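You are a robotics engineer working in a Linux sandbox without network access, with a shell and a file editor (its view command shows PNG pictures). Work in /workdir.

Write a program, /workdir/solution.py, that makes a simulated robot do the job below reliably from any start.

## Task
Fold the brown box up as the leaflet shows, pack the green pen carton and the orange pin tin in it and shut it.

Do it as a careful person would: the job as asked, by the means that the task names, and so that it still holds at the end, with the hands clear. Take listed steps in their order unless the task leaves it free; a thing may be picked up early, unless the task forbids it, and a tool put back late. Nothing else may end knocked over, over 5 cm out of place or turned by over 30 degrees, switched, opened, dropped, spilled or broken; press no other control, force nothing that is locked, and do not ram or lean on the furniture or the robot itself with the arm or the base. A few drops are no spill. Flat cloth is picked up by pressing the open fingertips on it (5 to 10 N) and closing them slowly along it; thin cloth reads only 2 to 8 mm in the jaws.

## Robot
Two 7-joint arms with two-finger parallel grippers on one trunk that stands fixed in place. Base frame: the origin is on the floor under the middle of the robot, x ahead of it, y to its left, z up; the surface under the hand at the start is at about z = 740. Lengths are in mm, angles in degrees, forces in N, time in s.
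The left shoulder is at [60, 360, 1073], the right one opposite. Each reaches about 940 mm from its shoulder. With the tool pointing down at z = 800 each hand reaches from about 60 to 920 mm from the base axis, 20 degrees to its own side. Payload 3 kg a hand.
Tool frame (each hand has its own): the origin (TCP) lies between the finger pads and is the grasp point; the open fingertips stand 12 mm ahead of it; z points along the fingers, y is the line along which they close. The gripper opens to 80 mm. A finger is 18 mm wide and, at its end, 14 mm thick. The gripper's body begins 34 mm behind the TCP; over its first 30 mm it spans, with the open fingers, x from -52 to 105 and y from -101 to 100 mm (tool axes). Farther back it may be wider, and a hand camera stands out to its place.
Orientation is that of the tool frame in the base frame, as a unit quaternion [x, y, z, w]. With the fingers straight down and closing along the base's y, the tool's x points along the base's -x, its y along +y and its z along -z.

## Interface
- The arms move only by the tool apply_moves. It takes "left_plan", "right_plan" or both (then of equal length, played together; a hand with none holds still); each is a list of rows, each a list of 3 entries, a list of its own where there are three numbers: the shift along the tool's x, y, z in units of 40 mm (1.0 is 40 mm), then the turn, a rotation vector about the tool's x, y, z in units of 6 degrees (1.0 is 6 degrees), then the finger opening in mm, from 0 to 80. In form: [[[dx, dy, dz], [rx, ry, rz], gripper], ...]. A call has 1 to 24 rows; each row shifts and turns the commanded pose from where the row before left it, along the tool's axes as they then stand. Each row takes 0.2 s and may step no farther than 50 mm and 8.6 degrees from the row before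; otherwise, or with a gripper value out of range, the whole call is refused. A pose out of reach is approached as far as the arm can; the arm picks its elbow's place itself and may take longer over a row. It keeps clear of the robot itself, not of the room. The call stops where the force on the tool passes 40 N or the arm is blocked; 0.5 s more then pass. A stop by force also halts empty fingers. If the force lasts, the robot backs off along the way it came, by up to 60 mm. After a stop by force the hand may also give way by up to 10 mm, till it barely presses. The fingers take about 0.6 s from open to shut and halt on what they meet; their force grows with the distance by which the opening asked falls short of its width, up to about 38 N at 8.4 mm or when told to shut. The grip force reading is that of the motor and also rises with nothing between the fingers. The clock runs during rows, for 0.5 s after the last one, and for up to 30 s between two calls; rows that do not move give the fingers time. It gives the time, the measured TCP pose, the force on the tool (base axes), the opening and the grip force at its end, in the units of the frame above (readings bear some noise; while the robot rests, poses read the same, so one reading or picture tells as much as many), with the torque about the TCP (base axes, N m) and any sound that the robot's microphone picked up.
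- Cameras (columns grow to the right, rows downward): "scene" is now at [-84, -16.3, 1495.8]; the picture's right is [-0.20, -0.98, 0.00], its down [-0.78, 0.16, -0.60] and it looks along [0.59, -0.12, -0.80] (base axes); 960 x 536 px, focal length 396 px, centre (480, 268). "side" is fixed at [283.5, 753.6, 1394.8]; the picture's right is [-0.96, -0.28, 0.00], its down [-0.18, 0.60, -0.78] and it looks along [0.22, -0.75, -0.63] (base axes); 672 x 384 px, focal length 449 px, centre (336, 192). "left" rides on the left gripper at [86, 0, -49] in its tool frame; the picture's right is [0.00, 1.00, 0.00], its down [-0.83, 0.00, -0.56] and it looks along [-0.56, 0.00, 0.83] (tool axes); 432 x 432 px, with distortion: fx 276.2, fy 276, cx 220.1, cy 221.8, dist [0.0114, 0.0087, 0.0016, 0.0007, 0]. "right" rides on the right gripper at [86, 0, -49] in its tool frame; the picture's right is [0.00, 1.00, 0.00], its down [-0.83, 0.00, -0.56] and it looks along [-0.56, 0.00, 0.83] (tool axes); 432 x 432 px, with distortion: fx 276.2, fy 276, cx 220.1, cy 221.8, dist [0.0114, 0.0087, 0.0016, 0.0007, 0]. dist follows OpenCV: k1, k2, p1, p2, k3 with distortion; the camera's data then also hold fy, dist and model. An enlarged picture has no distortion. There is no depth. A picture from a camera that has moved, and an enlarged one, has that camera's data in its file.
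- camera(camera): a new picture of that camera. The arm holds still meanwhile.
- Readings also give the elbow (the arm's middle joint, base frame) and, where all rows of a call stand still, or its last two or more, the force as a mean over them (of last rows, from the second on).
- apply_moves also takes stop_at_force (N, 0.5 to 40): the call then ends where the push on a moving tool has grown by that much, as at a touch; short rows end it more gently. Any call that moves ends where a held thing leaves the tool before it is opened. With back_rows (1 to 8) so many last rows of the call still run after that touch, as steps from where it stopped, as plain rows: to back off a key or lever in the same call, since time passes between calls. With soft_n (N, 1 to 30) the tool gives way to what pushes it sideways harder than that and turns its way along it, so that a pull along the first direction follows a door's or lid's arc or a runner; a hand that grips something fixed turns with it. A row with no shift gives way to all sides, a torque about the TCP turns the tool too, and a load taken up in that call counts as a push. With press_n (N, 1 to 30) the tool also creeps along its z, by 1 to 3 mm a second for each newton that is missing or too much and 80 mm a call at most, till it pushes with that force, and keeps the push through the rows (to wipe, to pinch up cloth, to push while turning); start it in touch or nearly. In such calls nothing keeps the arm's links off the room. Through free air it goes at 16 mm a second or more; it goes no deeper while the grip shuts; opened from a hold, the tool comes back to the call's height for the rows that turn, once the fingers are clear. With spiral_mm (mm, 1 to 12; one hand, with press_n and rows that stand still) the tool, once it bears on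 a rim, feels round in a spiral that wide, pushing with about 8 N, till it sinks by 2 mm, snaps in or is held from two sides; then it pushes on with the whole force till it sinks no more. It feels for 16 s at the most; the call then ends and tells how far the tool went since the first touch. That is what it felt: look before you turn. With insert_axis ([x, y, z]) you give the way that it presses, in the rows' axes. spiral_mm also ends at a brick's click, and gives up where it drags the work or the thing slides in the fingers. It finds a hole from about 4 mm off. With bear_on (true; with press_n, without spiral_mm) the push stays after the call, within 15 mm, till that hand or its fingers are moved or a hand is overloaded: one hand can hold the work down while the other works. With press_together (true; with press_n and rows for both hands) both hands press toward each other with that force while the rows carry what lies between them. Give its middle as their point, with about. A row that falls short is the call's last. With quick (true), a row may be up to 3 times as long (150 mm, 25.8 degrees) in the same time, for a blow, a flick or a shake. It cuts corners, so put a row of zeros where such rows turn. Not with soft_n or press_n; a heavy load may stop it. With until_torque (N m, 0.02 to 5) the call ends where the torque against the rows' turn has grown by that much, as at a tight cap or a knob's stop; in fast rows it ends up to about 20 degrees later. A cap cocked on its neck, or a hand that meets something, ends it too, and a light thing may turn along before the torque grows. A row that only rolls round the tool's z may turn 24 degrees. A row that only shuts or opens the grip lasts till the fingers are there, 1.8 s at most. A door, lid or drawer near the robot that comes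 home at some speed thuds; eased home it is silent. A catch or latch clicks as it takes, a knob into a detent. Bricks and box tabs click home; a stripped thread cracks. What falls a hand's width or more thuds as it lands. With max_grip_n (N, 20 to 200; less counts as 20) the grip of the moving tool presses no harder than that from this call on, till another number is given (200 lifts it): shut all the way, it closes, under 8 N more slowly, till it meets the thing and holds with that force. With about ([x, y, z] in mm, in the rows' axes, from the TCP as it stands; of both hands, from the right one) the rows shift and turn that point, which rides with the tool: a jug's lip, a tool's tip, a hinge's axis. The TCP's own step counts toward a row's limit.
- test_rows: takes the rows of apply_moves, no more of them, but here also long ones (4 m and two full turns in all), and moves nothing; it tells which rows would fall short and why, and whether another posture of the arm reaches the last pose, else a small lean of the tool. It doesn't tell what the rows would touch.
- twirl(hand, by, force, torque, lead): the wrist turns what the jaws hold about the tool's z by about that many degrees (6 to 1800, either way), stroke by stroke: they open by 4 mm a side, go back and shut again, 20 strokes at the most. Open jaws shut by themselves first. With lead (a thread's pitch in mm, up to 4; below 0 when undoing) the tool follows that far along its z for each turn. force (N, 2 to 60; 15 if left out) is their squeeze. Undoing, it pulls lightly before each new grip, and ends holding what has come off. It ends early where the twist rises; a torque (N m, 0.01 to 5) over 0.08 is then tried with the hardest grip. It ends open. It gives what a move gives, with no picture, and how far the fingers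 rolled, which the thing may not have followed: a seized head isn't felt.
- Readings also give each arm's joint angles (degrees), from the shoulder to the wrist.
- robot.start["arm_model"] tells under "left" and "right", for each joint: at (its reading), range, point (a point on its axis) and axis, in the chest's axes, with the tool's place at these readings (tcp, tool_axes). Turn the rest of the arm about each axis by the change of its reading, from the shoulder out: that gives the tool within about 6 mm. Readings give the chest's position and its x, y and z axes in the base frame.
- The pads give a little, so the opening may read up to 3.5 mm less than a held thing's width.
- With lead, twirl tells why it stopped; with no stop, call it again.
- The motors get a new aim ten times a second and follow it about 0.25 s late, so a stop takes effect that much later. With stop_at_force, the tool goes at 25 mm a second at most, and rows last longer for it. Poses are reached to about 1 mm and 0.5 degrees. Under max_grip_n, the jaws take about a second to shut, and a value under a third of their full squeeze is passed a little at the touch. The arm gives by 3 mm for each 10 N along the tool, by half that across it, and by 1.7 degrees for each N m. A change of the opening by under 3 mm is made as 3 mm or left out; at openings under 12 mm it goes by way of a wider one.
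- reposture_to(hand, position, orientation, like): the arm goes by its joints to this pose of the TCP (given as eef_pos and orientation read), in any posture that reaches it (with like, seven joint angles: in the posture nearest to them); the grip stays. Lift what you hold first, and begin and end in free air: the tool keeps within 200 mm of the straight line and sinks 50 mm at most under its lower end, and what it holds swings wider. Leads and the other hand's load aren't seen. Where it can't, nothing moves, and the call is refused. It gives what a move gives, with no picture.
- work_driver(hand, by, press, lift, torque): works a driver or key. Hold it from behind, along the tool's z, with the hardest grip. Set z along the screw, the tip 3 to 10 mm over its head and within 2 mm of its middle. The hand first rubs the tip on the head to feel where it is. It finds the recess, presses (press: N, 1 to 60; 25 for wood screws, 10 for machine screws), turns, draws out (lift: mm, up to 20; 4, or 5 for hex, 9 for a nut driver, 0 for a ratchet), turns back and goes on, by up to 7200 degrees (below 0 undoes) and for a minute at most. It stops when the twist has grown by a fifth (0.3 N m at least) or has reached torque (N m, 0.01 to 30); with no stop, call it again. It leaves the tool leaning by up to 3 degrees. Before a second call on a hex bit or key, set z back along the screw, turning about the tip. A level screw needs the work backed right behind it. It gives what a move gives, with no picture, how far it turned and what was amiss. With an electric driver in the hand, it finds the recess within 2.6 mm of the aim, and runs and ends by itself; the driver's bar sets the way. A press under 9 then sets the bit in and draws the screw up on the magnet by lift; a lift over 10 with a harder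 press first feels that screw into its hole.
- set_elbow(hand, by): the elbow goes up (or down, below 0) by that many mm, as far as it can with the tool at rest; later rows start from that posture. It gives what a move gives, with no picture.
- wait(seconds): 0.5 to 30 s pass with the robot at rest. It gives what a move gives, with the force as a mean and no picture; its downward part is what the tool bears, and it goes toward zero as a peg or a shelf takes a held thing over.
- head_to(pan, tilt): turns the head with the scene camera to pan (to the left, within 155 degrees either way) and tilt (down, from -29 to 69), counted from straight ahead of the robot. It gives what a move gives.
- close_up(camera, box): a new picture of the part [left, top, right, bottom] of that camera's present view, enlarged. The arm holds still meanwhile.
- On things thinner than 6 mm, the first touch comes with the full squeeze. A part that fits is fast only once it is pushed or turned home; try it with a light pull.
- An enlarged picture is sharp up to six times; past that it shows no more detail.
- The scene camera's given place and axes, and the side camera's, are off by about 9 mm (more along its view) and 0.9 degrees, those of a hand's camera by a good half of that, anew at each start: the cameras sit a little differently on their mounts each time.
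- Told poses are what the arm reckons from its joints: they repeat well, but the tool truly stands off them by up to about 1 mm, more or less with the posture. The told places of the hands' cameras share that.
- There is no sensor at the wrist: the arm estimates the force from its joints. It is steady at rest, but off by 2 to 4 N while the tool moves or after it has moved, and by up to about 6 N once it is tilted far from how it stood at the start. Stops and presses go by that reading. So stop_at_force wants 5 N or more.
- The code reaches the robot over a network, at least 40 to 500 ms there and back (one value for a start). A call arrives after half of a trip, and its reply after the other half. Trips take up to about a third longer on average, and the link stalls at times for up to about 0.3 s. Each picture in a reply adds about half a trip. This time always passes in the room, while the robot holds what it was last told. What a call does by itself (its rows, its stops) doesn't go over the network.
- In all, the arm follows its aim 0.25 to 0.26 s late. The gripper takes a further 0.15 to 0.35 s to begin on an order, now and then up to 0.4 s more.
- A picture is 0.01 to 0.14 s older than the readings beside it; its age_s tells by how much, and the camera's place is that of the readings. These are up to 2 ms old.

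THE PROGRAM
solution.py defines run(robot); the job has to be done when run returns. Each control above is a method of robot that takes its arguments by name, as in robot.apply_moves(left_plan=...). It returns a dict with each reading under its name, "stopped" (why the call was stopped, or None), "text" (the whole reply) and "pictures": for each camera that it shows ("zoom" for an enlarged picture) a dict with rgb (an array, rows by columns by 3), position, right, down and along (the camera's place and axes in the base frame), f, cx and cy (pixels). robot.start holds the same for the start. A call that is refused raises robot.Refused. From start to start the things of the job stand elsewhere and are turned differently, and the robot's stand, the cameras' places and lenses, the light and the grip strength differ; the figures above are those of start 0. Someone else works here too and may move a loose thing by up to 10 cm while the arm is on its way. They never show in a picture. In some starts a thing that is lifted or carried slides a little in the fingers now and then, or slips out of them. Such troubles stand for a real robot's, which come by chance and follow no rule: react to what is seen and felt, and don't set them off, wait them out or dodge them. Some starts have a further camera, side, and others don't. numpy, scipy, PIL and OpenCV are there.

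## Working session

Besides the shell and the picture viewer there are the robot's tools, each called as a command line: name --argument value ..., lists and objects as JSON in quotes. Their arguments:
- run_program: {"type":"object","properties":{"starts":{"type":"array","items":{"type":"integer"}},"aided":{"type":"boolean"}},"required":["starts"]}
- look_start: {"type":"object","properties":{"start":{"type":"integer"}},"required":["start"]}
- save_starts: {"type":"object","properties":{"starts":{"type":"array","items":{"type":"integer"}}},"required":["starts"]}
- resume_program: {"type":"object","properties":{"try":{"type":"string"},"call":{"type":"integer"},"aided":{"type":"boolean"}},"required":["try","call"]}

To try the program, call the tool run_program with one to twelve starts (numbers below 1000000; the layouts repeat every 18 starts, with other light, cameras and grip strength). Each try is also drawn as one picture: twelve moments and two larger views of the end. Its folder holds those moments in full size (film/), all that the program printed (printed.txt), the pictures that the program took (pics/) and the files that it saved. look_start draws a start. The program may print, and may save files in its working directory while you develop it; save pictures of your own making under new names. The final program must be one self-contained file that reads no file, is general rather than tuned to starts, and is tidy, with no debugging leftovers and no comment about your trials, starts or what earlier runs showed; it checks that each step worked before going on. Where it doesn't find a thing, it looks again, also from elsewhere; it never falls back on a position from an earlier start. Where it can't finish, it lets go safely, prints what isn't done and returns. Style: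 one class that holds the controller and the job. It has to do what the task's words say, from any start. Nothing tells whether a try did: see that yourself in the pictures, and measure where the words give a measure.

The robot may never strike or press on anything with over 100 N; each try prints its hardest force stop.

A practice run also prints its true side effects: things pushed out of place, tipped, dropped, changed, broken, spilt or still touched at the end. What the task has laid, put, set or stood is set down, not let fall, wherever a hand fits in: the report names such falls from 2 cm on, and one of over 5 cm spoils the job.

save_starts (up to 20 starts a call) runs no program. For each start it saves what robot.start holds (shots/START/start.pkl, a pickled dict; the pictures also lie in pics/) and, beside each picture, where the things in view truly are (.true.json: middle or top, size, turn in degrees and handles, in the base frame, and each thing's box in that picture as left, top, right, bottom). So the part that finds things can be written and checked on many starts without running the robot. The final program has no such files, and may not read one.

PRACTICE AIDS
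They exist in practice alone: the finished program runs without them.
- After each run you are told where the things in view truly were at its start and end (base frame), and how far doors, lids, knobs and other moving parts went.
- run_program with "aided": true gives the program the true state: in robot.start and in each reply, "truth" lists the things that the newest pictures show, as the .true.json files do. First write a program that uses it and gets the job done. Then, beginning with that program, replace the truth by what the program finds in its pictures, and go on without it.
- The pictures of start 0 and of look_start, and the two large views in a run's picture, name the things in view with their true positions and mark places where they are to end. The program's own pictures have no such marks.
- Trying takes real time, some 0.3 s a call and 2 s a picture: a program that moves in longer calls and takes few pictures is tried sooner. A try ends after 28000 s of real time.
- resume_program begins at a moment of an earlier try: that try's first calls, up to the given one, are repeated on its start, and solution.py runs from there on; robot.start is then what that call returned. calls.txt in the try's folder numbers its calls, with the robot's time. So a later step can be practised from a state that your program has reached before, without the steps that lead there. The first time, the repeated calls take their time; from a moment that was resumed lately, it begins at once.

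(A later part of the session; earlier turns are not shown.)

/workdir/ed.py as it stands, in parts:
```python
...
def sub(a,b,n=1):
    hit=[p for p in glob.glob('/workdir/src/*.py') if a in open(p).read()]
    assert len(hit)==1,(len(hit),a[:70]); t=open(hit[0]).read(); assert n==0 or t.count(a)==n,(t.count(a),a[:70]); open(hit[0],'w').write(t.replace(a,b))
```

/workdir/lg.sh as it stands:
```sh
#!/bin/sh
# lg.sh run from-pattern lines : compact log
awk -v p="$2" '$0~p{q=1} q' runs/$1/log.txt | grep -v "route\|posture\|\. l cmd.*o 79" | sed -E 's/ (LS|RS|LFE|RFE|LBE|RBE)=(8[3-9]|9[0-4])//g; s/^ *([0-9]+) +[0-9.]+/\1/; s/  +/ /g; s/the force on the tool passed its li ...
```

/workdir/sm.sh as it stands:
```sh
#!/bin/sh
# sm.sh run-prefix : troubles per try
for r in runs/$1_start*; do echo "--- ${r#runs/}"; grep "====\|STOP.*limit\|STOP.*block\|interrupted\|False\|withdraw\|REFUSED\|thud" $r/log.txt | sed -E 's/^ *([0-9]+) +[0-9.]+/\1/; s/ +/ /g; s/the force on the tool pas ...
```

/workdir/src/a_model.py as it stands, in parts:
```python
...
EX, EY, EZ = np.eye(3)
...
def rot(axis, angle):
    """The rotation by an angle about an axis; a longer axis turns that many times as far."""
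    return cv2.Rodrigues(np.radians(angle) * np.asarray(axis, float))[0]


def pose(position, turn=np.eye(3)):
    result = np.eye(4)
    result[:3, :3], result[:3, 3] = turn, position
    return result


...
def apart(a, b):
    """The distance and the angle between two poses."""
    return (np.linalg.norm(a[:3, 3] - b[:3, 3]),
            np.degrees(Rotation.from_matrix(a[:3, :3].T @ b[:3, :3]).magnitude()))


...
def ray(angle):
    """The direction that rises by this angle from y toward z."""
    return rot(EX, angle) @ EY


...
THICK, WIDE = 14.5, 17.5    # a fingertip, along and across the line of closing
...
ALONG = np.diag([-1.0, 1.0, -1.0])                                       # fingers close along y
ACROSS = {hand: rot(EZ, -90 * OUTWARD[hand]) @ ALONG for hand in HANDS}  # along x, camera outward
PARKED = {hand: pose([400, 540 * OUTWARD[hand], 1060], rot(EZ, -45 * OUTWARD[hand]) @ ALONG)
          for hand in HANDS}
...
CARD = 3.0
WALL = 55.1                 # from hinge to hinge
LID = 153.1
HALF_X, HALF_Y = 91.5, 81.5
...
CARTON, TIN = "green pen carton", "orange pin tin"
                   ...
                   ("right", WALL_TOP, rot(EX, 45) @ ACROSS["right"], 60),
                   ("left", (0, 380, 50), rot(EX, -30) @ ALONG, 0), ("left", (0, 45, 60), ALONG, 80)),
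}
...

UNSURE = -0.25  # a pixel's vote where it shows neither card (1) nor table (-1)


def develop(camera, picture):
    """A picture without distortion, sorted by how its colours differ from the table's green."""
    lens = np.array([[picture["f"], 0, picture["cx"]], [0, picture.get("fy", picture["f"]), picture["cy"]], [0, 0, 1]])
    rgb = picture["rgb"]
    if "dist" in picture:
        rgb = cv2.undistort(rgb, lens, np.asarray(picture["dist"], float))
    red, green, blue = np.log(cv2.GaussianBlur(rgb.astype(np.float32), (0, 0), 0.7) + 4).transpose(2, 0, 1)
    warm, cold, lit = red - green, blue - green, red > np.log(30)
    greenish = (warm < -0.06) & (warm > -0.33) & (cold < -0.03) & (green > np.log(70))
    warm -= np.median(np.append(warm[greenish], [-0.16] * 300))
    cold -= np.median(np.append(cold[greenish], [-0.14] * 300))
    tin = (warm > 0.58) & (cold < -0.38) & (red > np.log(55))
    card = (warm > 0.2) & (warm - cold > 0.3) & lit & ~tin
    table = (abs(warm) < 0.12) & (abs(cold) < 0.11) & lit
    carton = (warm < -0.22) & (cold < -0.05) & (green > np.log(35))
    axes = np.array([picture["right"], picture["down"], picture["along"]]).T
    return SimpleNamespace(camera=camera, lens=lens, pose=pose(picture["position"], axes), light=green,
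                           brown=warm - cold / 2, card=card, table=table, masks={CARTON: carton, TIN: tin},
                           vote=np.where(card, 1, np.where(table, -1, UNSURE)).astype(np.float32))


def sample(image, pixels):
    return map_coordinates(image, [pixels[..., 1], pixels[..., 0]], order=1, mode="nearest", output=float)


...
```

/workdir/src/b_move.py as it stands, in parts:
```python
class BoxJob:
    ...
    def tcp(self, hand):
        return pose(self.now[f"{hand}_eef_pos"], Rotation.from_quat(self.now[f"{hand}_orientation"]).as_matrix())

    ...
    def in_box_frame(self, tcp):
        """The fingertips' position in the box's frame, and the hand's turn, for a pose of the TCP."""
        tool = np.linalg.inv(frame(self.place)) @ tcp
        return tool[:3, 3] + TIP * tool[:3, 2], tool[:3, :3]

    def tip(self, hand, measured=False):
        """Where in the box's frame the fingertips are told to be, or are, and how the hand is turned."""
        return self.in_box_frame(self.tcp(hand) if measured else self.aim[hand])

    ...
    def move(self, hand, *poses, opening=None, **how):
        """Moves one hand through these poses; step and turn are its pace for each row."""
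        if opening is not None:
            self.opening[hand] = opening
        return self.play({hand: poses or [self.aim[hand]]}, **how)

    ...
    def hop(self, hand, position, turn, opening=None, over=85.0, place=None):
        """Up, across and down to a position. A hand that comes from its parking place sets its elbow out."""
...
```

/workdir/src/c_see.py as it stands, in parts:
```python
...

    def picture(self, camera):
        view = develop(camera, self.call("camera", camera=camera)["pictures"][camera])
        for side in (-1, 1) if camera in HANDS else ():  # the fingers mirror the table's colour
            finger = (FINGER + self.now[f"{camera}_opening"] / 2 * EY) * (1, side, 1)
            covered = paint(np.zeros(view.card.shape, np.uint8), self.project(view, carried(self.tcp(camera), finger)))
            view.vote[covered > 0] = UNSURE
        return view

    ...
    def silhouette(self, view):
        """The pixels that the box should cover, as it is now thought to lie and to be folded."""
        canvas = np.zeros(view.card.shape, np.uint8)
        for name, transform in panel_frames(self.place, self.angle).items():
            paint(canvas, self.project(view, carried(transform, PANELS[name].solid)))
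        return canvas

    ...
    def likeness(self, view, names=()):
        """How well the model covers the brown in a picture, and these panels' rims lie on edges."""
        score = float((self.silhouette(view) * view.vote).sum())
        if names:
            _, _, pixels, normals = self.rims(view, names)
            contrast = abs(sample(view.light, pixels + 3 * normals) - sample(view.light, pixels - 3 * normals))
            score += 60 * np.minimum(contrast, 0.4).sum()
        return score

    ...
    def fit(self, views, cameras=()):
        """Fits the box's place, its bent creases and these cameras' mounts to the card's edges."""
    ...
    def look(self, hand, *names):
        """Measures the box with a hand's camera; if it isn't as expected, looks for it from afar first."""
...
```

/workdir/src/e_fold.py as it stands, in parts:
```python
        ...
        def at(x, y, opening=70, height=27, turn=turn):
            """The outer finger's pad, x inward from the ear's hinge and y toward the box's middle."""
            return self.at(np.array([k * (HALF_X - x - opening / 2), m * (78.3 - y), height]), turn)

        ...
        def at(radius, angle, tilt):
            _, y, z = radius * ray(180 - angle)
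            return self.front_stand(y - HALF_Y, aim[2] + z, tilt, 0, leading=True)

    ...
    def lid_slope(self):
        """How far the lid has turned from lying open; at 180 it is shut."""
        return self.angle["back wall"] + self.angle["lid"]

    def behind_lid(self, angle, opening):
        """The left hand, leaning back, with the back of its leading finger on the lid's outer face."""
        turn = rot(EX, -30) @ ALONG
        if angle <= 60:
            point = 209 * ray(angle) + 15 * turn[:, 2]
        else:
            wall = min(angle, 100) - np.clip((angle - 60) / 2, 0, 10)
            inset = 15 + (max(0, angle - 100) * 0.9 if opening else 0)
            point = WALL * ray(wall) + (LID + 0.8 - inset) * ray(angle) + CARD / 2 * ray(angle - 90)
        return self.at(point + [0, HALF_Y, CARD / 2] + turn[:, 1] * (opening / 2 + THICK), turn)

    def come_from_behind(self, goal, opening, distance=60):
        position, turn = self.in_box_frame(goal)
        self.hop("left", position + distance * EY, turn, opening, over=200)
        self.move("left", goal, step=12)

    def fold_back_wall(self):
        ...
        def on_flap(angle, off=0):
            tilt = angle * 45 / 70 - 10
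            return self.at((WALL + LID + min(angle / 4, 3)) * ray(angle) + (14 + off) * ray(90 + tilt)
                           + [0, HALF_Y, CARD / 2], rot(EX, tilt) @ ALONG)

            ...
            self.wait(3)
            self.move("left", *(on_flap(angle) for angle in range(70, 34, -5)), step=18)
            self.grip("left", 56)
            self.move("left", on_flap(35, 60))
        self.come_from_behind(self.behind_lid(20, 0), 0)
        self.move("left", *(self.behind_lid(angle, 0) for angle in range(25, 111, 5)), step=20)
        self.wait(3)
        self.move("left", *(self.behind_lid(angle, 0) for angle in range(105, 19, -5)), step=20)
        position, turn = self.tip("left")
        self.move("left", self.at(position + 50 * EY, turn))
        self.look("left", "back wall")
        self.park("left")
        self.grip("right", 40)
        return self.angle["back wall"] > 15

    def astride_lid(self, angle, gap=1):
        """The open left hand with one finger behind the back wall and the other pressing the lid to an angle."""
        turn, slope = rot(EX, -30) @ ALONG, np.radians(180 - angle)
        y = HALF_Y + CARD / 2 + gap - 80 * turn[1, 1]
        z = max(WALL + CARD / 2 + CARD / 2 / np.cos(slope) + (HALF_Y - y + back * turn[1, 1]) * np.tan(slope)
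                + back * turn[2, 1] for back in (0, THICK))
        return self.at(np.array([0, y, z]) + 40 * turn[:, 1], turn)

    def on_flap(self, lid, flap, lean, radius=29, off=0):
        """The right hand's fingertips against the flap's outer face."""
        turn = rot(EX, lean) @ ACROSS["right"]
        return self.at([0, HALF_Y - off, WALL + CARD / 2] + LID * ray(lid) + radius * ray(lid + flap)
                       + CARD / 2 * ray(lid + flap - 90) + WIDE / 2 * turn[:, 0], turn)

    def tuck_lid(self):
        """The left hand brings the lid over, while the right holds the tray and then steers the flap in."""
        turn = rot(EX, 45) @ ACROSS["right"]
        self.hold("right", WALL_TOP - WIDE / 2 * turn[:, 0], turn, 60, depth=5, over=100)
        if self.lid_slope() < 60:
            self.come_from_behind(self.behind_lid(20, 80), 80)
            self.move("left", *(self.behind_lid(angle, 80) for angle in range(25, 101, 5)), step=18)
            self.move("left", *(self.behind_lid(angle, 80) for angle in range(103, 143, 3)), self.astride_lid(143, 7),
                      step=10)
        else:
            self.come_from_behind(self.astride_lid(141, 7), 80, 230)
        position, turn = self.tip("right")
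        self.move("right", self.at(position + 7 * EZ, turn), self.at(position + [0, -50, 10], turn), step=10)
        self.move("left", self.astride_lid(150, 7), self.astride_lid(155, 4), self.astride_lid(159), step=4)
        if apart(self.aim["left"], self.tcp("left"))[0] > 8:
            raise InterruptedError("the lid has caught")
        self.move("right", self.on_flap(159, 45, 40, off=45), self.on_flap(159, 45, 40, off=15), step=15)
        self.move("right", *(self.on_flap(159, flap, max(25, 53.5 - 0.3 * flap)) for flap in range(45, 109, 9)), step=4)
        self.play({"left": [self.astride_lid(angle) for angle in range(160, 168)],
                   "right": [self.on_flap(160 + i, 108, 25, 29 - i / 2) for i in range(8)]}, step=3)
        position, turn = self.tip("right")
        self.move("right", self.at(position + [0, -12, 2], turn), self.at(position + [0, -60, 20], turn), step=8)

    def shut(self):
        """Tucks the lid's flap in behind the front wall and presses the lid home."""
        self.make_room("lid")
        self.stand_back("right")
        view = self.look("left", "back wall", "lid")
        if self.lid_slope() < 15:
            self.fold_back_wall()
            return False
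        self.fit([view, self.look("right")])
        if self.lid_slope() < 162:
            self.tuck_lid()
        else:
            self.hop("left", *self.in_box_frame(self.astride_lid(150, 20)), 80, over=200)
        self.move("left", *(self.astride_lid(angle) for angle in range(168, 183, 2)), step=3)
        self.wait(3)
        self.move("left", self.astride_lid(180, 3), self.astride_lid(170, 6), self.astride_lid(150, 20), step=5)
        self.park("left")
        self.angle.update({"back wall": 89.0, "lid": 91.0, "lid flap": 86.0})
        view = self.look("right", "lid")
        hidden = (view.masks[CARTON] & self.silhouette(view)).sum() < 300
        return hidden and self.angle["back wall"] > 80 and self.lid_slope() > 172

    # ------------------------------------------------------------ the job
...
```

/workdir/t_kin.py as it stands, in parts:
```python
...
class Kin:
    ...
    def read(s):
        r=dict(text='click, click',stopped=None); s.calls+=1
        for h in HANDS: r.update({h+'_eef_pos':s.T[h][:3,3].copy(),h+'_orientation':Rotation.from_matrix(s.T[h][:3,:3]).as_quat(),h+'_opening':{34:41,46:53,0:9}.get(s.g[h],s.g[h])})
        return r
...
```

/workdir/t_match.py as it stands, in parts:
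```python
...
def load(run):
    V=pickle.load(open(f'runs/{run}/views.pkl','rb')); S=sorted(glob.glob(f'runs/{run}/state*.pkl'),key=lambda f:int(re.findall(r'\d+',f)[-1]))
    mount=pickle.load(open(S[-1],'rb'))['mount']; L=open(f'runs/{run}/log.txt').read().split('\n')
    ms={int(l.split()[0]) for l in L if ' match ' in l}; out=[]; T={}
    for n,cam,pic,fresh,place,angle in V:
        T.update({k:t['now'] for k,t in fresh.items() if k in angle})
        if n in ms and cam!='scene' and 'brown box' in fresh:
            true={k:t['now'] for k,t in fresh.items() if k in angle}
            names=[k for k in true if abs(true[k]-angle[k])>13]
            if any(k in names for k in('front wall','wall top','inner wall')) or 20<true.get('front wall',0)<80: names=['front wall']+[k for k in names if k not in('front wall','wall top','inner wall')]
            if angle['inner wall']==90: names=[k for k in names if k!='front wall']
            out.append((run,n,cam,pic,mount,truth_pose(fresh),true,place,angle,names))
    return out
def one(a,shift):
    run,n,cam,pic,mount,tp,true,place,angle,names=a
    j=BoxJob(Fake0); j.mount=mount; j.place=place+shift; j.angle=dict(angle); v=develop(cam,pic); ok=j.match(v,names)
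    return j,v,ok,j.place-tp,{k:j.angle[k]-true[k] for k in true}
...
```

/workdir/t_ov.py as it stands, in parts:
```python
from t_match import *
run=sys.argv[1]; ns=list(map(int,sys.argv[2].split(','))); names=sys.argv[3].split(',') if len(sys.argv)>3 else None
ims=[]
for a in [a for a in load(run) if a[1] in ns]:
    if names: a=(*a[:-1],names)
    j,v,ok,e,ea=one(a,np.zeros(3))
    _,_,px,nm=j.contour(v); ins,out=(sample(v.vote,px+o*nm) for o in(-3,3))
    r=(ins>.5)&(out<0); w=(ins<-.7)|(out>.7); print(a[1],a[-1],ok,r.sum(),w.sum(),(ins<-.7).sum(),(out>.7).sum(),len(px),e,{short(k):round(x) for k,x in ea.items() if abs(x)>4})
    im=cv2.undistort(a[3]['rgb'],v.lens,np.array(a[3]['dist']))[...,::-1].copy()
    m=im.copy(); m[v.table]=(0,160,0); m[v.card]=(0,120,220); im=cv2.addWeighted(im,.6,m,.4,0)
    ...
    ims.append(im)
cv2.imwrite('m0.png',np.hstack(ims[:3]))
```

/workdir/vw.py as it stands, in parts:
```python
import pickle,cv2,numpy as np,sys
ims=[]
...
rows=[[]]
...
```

```bash
cd /workdir; ./sm.sh 073
```

```text
--- 073_start201
[0@0] [1@23] [2@25] 
   45 interrupted: the orange pin tin isn't in the fingers 
   45 interrupted: the orange pin tin isn't in the fingers 
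   45 > withdraw [3@96] [4@131] [5@164] [6@216] [7@249] [8@272] [9@298] [10@335] [11@366] [12@384] [13@402] 
--- 073_start202
[0@0] [1@23] [2@25] [3@78] [4@114] [5@158] [6@233] [7@278] [8@301] [9@325] [10@350] [11@390] [12@408] [13@426] 
--- 073_start203
[0@0] [1@23] [2@25] [3@64] [4@100] [5@133] [6@194] [7@227] [8@250] 
   270 STOP row 7 (left hand): LIMIT at 40 N [9@287] [10@311] [11@342] [12@360] [13@378] 
--- 073_start206
[0@0] [1@23] [2@25] [3@65] [4@101] [5@134] [6@189] [7@222] [8@245] [9@273] [10@309] [11@340] [12@358] [13@376] 
--- 073_start207
[0@0] [1@23] [2@25] [3@77] [4@112] [5@145] [6@205] 
   220 STOP row 2 (right hand): LIMIT at 40 N [7@239] [8@263] [9@299] [10@324] [11@355] [12@373] [13@391] 
--- 073_start208
[0@0] 
   3 match scene False [1@23] [2@25] [3@77] [4@112] [5@145] [6@198] [7@231] [8@254] [9@290] [10@326] [11@357] [12@379] [13@397] 
--- 073_start209
[0@0] [1@23] [2@25] [3@78] [4@114] [5@159] [6@224] [7@257] [8@280] [9@316] [10@341] [11@381] [12@399] [13@417] 
   433 > withdraw [13@445] 
   449 match left False 
   456 match left False 
   463 match left False 
   470 match left False 
   470 > withdraw 
--- 073_start211
[0@0] 
   3 match scene False [1@23] [2@25] [3@64] 
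   79 STOP row 6 (left hand): LIMIT at 40 N 
   79 interrupted: row 6 (left hand): LIMIT a 
   79 > withdraw [3@91] 
   100 > withdraw [3@111] [4@137] [5@170] 
   199 interrupted: the right hand falls short 
   200 > withdraw [5@212] 
   219 interrupted: the green pen carton isn't in the fingers 
   219 interrupted: the green pen carton isn't in the fingers 
   219 > withdraw [6@297] [7@330] [8@353] [9@379] [10@415] [11@446] [12@464] [13@482] 
```

```bash
cd /workdir; ./lg.sh 073_start209 "==== 13" 42 175; echo; ./lg.sh 073_start211 "==== 3" 26 175; echo; ./lg.sh 073_start207 "^ 21[7-9]" 9 150; echo; ./lg.sh 073_start203 "^ 26[5-9]" 9 150; python vw.py 073_start209:422,424,449,453,456
```

```text
417 ==== 13 shutting the lid
422 match left True est [ 429.4 -139.7 0.5] FW=86 WT=90 IW=90 BW=17 L=12 LF=62 LLW=95 RLW=96 | err [0.8 0.7 0.2] WT=83 L=4 FW=90 IW=96 BW=23
424 match right True est [ 429.2 -141.1 0.5] FW=90 WT=90 IW=90 BW=17 L=11 LF=62 LLW=96 RLW=97 | err [ 0.6 -0.7 0.2] WT=83 L=4 IW=96 BW=23
424 > hold right [ 0. -72.8 64.5] 60
427 . r cmd [ 0. -72.8 59.8] off [-0.1 0.6 4.9] a0.2 F [-0. -1. 12.] o 60.5 g0
429 ~ LF=75 
430 ~ BW=88 L=13 LF=62 
431 ~ BW=82 L=60 LF=46 
432 ~ BW=86 LF=50 [ 429. -135. 0. 0.]
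433 ~ BW=90 
433 . l cmd [-0. 49.4 63.8] off [-0. 3.2 10.2] a1.6 F [-4. 7. 28.] o 78.6 g0
433 > withdraw
435 ~ [ 430. -137. 0. 0.]
438 . l cmd [-0. 49.4 63.8] off [ 1.1 1. 10.7] a1.3 F [-2. 2. 27.] o 78.3 g0
439 ~ BW=88 L=50 
441 ~ BW=80 L=47 
442 ~ BW=61 L=40 LF=53 
443 ~ BW=47 
444 ~ LF=55 
445 ==== 13 shutting the lid
446 ~ L=34 
449 match left False est [ 421.2 -136.3 0.4] FW=90 WT=90 IW=90 BW=90 L=90 LF=60 LLW=95 RLW=96 | err [-9.1 1.5 0.4] LF=55 L=34 BW=47 WT=83 IW=96
452 match scene True est [ 432.1 -141.2 0.7] FW=92 WT=90 IW=90 BW=89 L=92 LF=60 LLW=95 RS=95 RLW=96 | err [ 2.1 -3.2 0.7] WT=83 IW=96
456 match left False est [ 422.1 -136.8 0.7] FW=92 WT=90 IW=90 BW=85 L=95 LF=60 LLW=95 RS=96 RLW=96 | err [-8.1 1. 0.6] LF=55 L=34 BW=47 WT=83 IW=96
459 match scene True est [ 431.7 -141.1 0.7] FW=91 WT=89 IW=90 BW=44 L=37 LF=60 LLW=95 RS=96 RLW=96 | err [ 1.7 -3.1 0.7] WT=83 IW=96
463 match left False est [ 421.9 -136.8 0.7] FW=91 WT=89 IW=90 BW=85 L=95 LF=60 LLW=95 RS=96 RLW=96 | err [-8.3 1. 0.7] LF=55 L=34 BW=47 WT=83 IW=96
466 match scene True est [ 432.5 -140.4 0.6] FW=92 WT=89 IW=90 BW=89 L=91 LF=59 LLW=95 RS=95 RLW=96 | err [ 2.5 -2.4 0.6] WT=83 IW=96
470 match left False est [ 421.8 -136.7 0.5] FW=92 WT=89 IW=90 BW=85 L=95 LF=59 LLW=95 RS=96 RLW=96 | err [-8.4 1.2 0.4] LF=55 L=34 BW=47 WT=83 IW=96
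470 > withdraw
475 mount {'scene': array([ 3.2, 6.2, 10.4, -0.2, 0.7, 0.4]), 'left': array([ 0. , 5.3, -4.3, 0.2, -0.2, -0.2]), 'right': array([-4.3, 1.9, 0.6, -0.2, 0.2, 0.2])}

64 ==== 3 folding the other side up
65 > hold left [60. 95. 3.] 80
71 match right True est [409.1 119.8 -18.2] RFE=-16 RBE=-17 | err [ 0.9 -0.8 0.1] 
71 > lift right left side 0
71 > push_edge right [-146.7 0. 0. ] [-1. 0. 0.] 5.3
75 . r cmd [-151.2 0. 0.7] off [ 1. -1.9 1.2] a0.6 F [ 1. -4. 10.] o 0.0 g22
78 . r cmd [-153.2 0. -0.2] off [-8.3 -2.1 -2.1] a1.3 F [-16. 0. -2.] o 0.0 g22
78 = (array([-153.2, 0. , -0.2]), np.float64(8.336651275703076))
79 STOP row 6 (left hand): LIMIT at 40 N (th [[1.0, 0.0, -0.0], [1.0, 0.0, -1.0]]
79 interrupted: row 6 (left hand): LIMIT a
79 > withdraw
80 ~ [419. 119. -17. 0.]
91 ==== 3 folding the other side up
91 > hold left [60. 95. 3.] 80
100 match right True est [420.2 118.1 -17.4] RFE=-16 RBE=-17 | err [ 1. -0.7 0. ] 
100 > withdraw
111 ==== 3 folding the other side up
111 > hold left [60. 95. 3.] 80
120 match right True est [420.5 117.8 -17.5] RFE=-16 RBE=-17 | err [ 1.3 -0.8 0. ] 
120 > lift right left side 0
120 > push_edge right [-146.7 0. 0. ] [-1. 0. 0.] 5.3
124 ~ [422. 117. -17. 0.]
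124 . r cmd [-153.3 -0. -0.4] off [-4.2 -0.7 0.5] a0.4 F [-11. -3. 4.] o 0.0 g25
125 . r cmd [-151.5 0. -0.4] off [-5.1 -0.6 0.6] a0.4 F [-12. -3. 4.] o 0.0 g25
125 = (array([-151.5, 0. , -0.4]), np.float64(5.0505220487151234))
126 ~ LS=45 [425. 117. -17. 0.]

217 ~ LBE=139 
218 ~ LBE=161 
220 STOP row 2 (right hand): LIMIT at 40 N (t [[1.0, 0.0, 0.0], [-1.0, 1.0, -0.0]]
221 ~ LBE=128 [445. -5. -1. 0.]
221 . l cmd [-74.5 54.3 27. ] off [-3.7 -0.9 0.3] a0.4 F [-6. 0. 3.] o 41.0 g3
222 ~ [450. -8. -3. 0.]
226 match left True est [451.7 -6.1 -2.8] FW=91 WT=90 IW=90 RBE=-16 | err [ 2.1 1.7 -0.3]
226 > fold_ear left right back
228 ~ RBE=100 

268 match left True est [499. -98.2 5.8] FW=91 WT=90 IW=90 LF=65 | err [0.9 0.8 0.2]
268 > lift left left lid wing 0
268 > push_edge left [-134.3 232. 0. ] [-1. 0. 0.] 5.3
270 STOP row 7 (left hand): LIMIT at 40 N (th [[-6.0, -0.0, 2.0], [-0.0, -2.0, 4.0]]
273 ~ [500. -98. 5. 0.]
273 . l cmd [-140.9 232. 0.2] off [-3.2 -0. 0.2] a0.4 F [-12. 2. 5.] o 0.0 g0
274 . l cmd [-137.6 232. 0.2] off [-4.7 -0.1 0.5] a0.7 F [-16. 2. 6.] o 0.0 g0
274 = (array([-137.6, 232. , 0.2]), np.float64(4.722520129632727))
275 ~ LLW=43 [ 500. -100. 4. 0.]
```

View /workdir/m0.png

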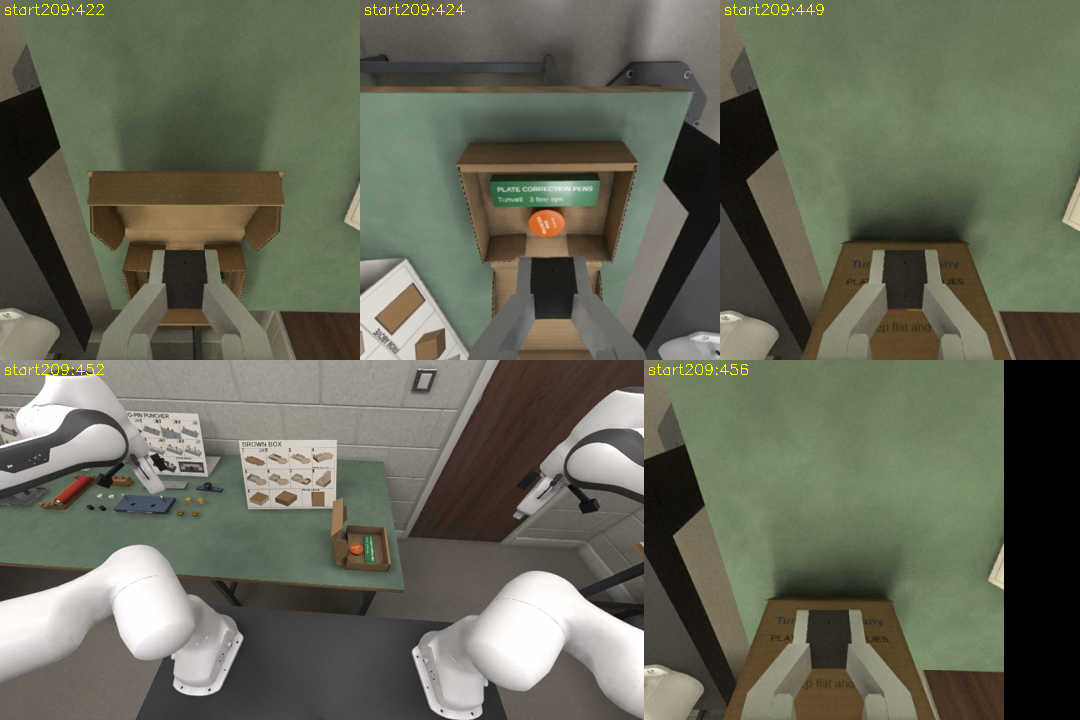

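```bash
cd /workdir; python t_ov.py 073_start209 449,456 "back wall,lid"; cat > t_tmp.py <<'EOF'
from t_match import *
for run,n in (('073_start209',449),('069_start1',391)):
  for a in load(run):
    if a[1]==n:
        v=develop('left',a[3]); rgb=a[3]['rgb']
        for r,c in ((330,150),(380,120),(400,310),(300,280),(100,200)): print(run,rgb[r-3:r+3,c-3:c+3].mean((0,1)),'card',v.card[r,c],'tin',v.masks[TIN][r,c],'table',v.table[r,c])
EOF
python t_tmp.py
```

```text
449 ['back wall', 'lid'] True 186 7 5 2 199 [-0.3  0.9  0. ] {'LF': 5, 'L': 7, 'BW': -5, 'RBE': -5, 'WT': 7, 'IW': -6}
456 ['back wall', 'lid'] True 171 0 0 0 175 [0.7 0.5 0.6] {'LF': 5, 'RBE': -6, 'RS': 5, 'WT': 7, 'IW': -6}
073_start209 [84.2 66.6 38.6] card True tin False table False
073_start209 [82.3 64.3 38.9] card True tin False table False
073_start209 [145.7 145.5 124.4] card False tin False table False
073_start209 [78.  62.5 34.5] card True tin False table False
073_start209 [111.5 126.8  97.3] card False tin False table True
069_start1 [118.7  91.4  62.5] card True tin False table False
069_start1 [99.2 89.6 81. ] card False tin False table False
069_start1 [123.  107.4  89.9] card False tin False table False
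069_start1 [80.5 63.8 42.9] card True tin False table False
069_start1 [134.3 149.4 128.6] card False tin False table True
```

View /workdir/m0.png

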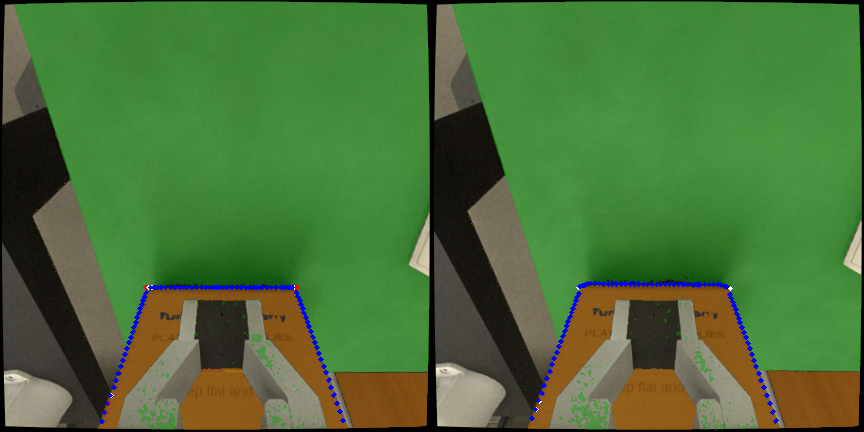

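```bash
cd /workdir; cat > /tmp/e.py <<'EOF'
from ed import sub
sub('''            view.vote[covered > 0] = UNSURE
''','''            view.vote[covered > 0] = 0
''')
sub('''np.where(table, -1, UNSURE))''','''np.where(table, -1, -0.25))''')
sub('''UNSURE = -0.25  # a pixel's vote where it shows neither card (1) nor table (-1)


def develop(camera, picture):
    """A picture without distortion, sorted by how its colours differ from the table's green."""''','''def develop(camera, picture):
    """A picture without distortion, sorted by how its colours differ from the table's green.

    A pixel's vote is 1 for card, -1 for the table and a little below 0 for anything else.
    """''')
sub('''    def picture(self, camera):
        view =''','''    def picture(self, camera):
        """A new picture. A hand's own fingers get no vote in it, as they mirror the table's colour."""
        view =''')
sub('''else ():  # the fingers mirror the table's colour''','''else ():''')
sub('''            score += 60 * np.minimum(contrast, 0.4).sum()
''','''            score += 60 * np.minimum(contrast, 0.4)[sample(view.vote, pixels) != 0].sum()
''')
t=open('/workdir/src/e_fold.py').read()
a=t.index('    def behind_lid('); b=t.index('    def come_from_behind(')
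sub(t[a:b],'''    def behind_lid(self, angle, opening):
        """The left hand, leaning back, with the back of its leading finger on the lid near its far edge."""
        if angle <= 60:
            point = 209 * ray(angle) + 15 * LEANING[:, 2]
        else:
            wall = min(angle, 100) - min((angle - 60) / 2, 10)
            point = WALL * ray(wall) + (LID - 14.2) * ray(angle) + CARD / 2 * ray(angle - 90)
        return self.at(point + [0, HALF_Y, CARD / 2] + LEANING[:, 1] * (opening / 2 + THICK), LEANING)

''')
t=open('/workdir/src/e_fold.py').read()
a=t.index('    def astride_lid('); b=t.index('    def on_flap(self, lid')
sub(t[a:b],'''    def astride_lid(self, angle):
        """The open left hand with one fingertip rolling on the lid, and the other coming down behind the back wall."""
        corner = THICK * (angle < 150)
        point = [0, HALF_Y, WALL + CARD / 2] + (66 + corner) * ray(angle) + CARD / 2 * ray(angle - 90)
        return self.at(point + (40 + corner) * LEANING[:, 1], LEANING)

''')
t=open('/workdir/src/e_fold.py').read()
a=t.index('        if self.lid_slope() < 60:'); b=t.index('        if apart(self.aim["left"], self.tcp("left"))[0] > 8:')
sub(t[a:b],'''        if self.lid_slope() < 60:
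            self.come_from_behind(self.behind_lid(20, 80), 80)
            self.move("left", *(self.behind_lid(angle, 80) for angle in range(25, 101, 5)), step=18)
            self.move("left", *(self.astride_lid(angle) for angle in range(115, 144, 4)), step=8)
        else:
            self.come_from_behind(self.astride_lid(141), 80, 230)
        position, turn = self.tip("right")
        self.move("right", self.at(position + 7 * EZ, turn), self.at(position + [0, -50, 10], turn), step=10)
        self.move("left", *(self.astride_lid(angle) for angle in (147, 150, 153, 156, 159)), step=4)
''')
sub('''            self.hop("left", *self.in_box_frame(self.astride_lid(150, 20)), 80, over=200)
''','''            self.come_from_behind(self.astride_lid(155), 80, 30)
''')
sub('''        self.move("left", self.astride_lid(180, 3), self.astride_lid(170, 6), self.astride_lid(150, 20), step=5)
''','''        position, turn = self.tip("left")
        self.move("left", *(self.at(position + [0, y, z], turn) for y, z in ((2, 2), (5, 13), (19, 30))), step=5)
''')
sub('''PARKED = {''','''LEANING = rot(EX, -30) @ ALONG                                           # the left hand at the lid
PARKED = {''')
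sub('''("left", (0, 380, 50), rot(EX, -30) @ ALONG, 0)''','''("left", (0, 380, 50), LEANING, 0)''')
sub('''        self.fit([view, self.look("right")])
        if self.lid_slope() < 162:
''','''        front = self.look("right")
        self.fit([view, front])
        if self.lid_slope() < 162 or self.shows_carton(front):
''')
sub('''        hidden = (view.masks[CARTON] & self.silhouette(view)).sum() < 300
        return hidden and self.angle["back wall"] > 80 and self.lid_slope() > 172
''','''        return self.angle["back wall"] > 80 and self.lid_slope() > 172 and not self.shows_carton(view)
''')
sub('''    def shut(self):
''','''    def shows_carton(self, view):
        return (view.masks[CARTON] & self.silhouette(view)).sum() > 300

    def shut(self):
''')
EOF
PYTHONPATH=. python /tmp/e.py; ./b.sh dev/log.py; python - <<'EOF'
t=open('/workdir/t_match.py').read()
t=t.replace("v=develop(cam,pic); ok=","v=masked(j,cam,pic); ok=").replace("def one(a,shift):","""CAM=pose([86,0,-49],np.array([[0,1,0],[-.829,0,-.559],[-.559,0,.829]]).T)
def masked(j,cam,pic):
    T=pose(pic['position'],np.array([pic['right'],pic['down'],pic['along']]).T)@np.linalg.inv(CAM)
    j.call=lambda *a,**k:{'pictures':{cam:pic}}; j.tcp=lambda h:T; j.now={cam+'_opening':0}; return j.picture(cam)
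def one(a,shift):""").replace("            if angle['inner wall']==90:","            if 'lid' in names or (true.get('back wall',0)>15 and cam=='left'): names=['back wall','lid']\n            if angle['inner wall']==90:")
open('/workdir/t_match.py','w').write(t)
EOF
python t_ov.py 073_start209 449,456 "back wall,lid"; nproc; time python t_match.py 073_start209 071_start15 072_start120 069_start1 073_start211 066_start0 2>&1 | cut -c1-170 | tail -30
```

```text
449 ['back wall', 'lid'] True 84 1 1 0 172 [-0.1  0.8  0.1] {'LF': 5, 'RBE': -5, 'WT': 7, 'IW': -6}
456 ['back wall', 'lid'] True 121 0 0 0 177 [0.8 0.5 0.6] {'LF': 5, 'RBE': -6, 'RS': 5, 'WT': 7, 'IW': -6}
2
start209 224 r ['FW'] [ 0.1 -0.3  0.2] C=-23 | [ 0.1 -0.3  0.2] C=-23 | [ 0.1 -0.3  0.2] C=-23
start209 257 l ['RBE'] [0.1 1.7 0. ] RBE=-16 | [0.1 1.7 0. ] RBE=-16 | [0.1 1.7 0. ] RBE=-16
start209 379 l [] NO [ 0.8 -0.   0.3] RBE=-4 | NO [ 0.8 -0.   0.3] RBE=-4 | NO [0.9 0.  0.4] RBE=-4
start209 449 l ['BW', 'L'] . | . | NO [-9.5  1.4  0.4] L=-35
start15 203 r ['FW'] [ 0.3  1.5 -0.1] C=-23 | [ 0.3  1.5 -0.1] C=-23 | [ 0.3  1.5 -0.1] C=-23
start15 481 l [] NO [ 0.7 -0.4 -0. ] RFE=-5 | NO [ 0.7 -0.4 -0. ] RFE=-5 | NO [ 0.7 -0.4 -0. ] RFE=-5
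start120 200 r ['FW'] [1.5 1.2 0.1] C=-23 | [1.5 1.2 0.1] C=-23 | [1.5 1.2 0.1] C=-23
start120 356 l [] NO [ 1.5 -1.1  0.2] RBE=-5 | NO [ 1.6 -1.1  0.2] RBE=-5 | NO [ 1.6 -1.1  0.2] RBE=-5
start120 395 l [] . | NO [ 16.4 104.5   1.3] L=-6 | NO [-63.9   3.5   1.1] L=-6
start1 170 r ['FW'] [-0.7 -2.5 -0.6] C=-23 | [-0.7 -2.5 -0.6] C=-23 | [-0.8 -2.5 -0.6] C=-23
start1 321 l [] NO [-0.1  1.3  0.3] L=-4 | NO [-0.1  1.3  0.3] L=-4 | NO [-0.1  1.3  0.3] L=-4
start1 386 r ['BW', 'L'] [ 0.2 -1.7 -0.9] L=37 | [ 0.2 -1.7 -0.9] L=37 | [ 0.2 -1.7 -0.9] L=37
start1 393 r ['LF'] [-0.1 -1.9 -0.7] LF=-50 | [-0.1 -1.9 -0.7] LF=-50 | [-0.1 -1.9 -0.7] LF=-50
start1 391 l ['BW', 'L'] [-0.7  0.5 -0.3] LF=36 | [-0.7  0.5 -0.3] LF=36 | [-0.7  0.5 -0.3] LF=36
start1 420 r ['LF'] [-0.1 -1.8 -0.8] LF=-52 | [-0.1 -1.8 -0.8] LF=-52 | [-0.1 -1.8 -0.8] LF=-52
start1 416 l ['BW', 'L'] [-0.6  0.7 -0.3] LF=34 | [-0.6  0.7 -0.3] LF=34 | NO [-9.1  2.2 -0.4] LF=34
start1 446 r ['LF'] [-0.6 -2.2 -0.7] LF=-58 | [-0.6 -2.2 -0.7] LF=-58 | [-0.7 -2.2 -0.7] LF=-58
start1 442 l ['BW', 'L'] [-0.8  0.1  0. ] LF=28 | [-0.8  0.1  0. ] LF=28 | [-0.8  0.1  0. ] LF=28
start1 472 r ['LF'] [-0.1 -2.  -0.5] LF=-59 | [-0.1 -2.  -0.5] LF=-59 | [-0.1 -2.  -0.5] LF=-59
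start1 468 l ['BW', 'L'] [-1.   0.3 -0.2] LF=27 | [-1.   0.3 -0.2] LF=27 | [-1.   0.3 -0.2] LF=27
start211 297 r ['FW'] [1.2 0.5 0.1] C=-23 | [1.2 0.5 0.1] C=-23 | [1.2 0.5 0.1] C=-23
start211 444 l ['BW', 'L'] . | . | [-0.5  2.5  0. ] L=14
start0 201 r ['FW'] [ 1.6 -0.4 -0.1] C=-17 | [ 1.6 -0.4 -0.1] C=-17 | [ 1.5 -0.4 -0.1] C=-17
start0 299 l ['RLW'] . | . | [-0.8  3.3  0. ] RLW=5
start0 345 l [] NO [-0.1  1.3 -0.2] LFE=-4 | NO [-0.1  1.3 -0.2] LFE=-4 | NO [-0.1  1.3 -0.2] LFE=-4
start0 404 r ['BW', 'L'] [ 1.4 -0.4 -0.1] BW=89 | [ 1.4 -0.4 -0.1] BW=89 | [ 1.6 -0.5 -0.1] L=90
start0 426 r ['BW', 'L'] [ 1.7 -0.8 -0.2] L=89 | [ 1.7 -0.8 -0.2] L=89 | [ 1.7 -0.8 -0.2] L=89
start0 470 r ['BW'] [ 1.3 -1.1  0.1] BW=97 | [ 1.3 -1.1  0.1] BW=97 | [ 1.3 -1.1  0.1] BW=97
start0 448 r ['BW', 'L'] [ 1.7 -0.7 -0. ] BW=90 | [ 1.7 -0.7 -0. ] BW=90 | [ 1.7 -0.9 -0.1] L=89
254 accepted wrong [20 20 21] rejected [5 6 8] time 0.3752504465148205
real	2m24.239s
user	4m39.309s
sys	0m5.471s
```

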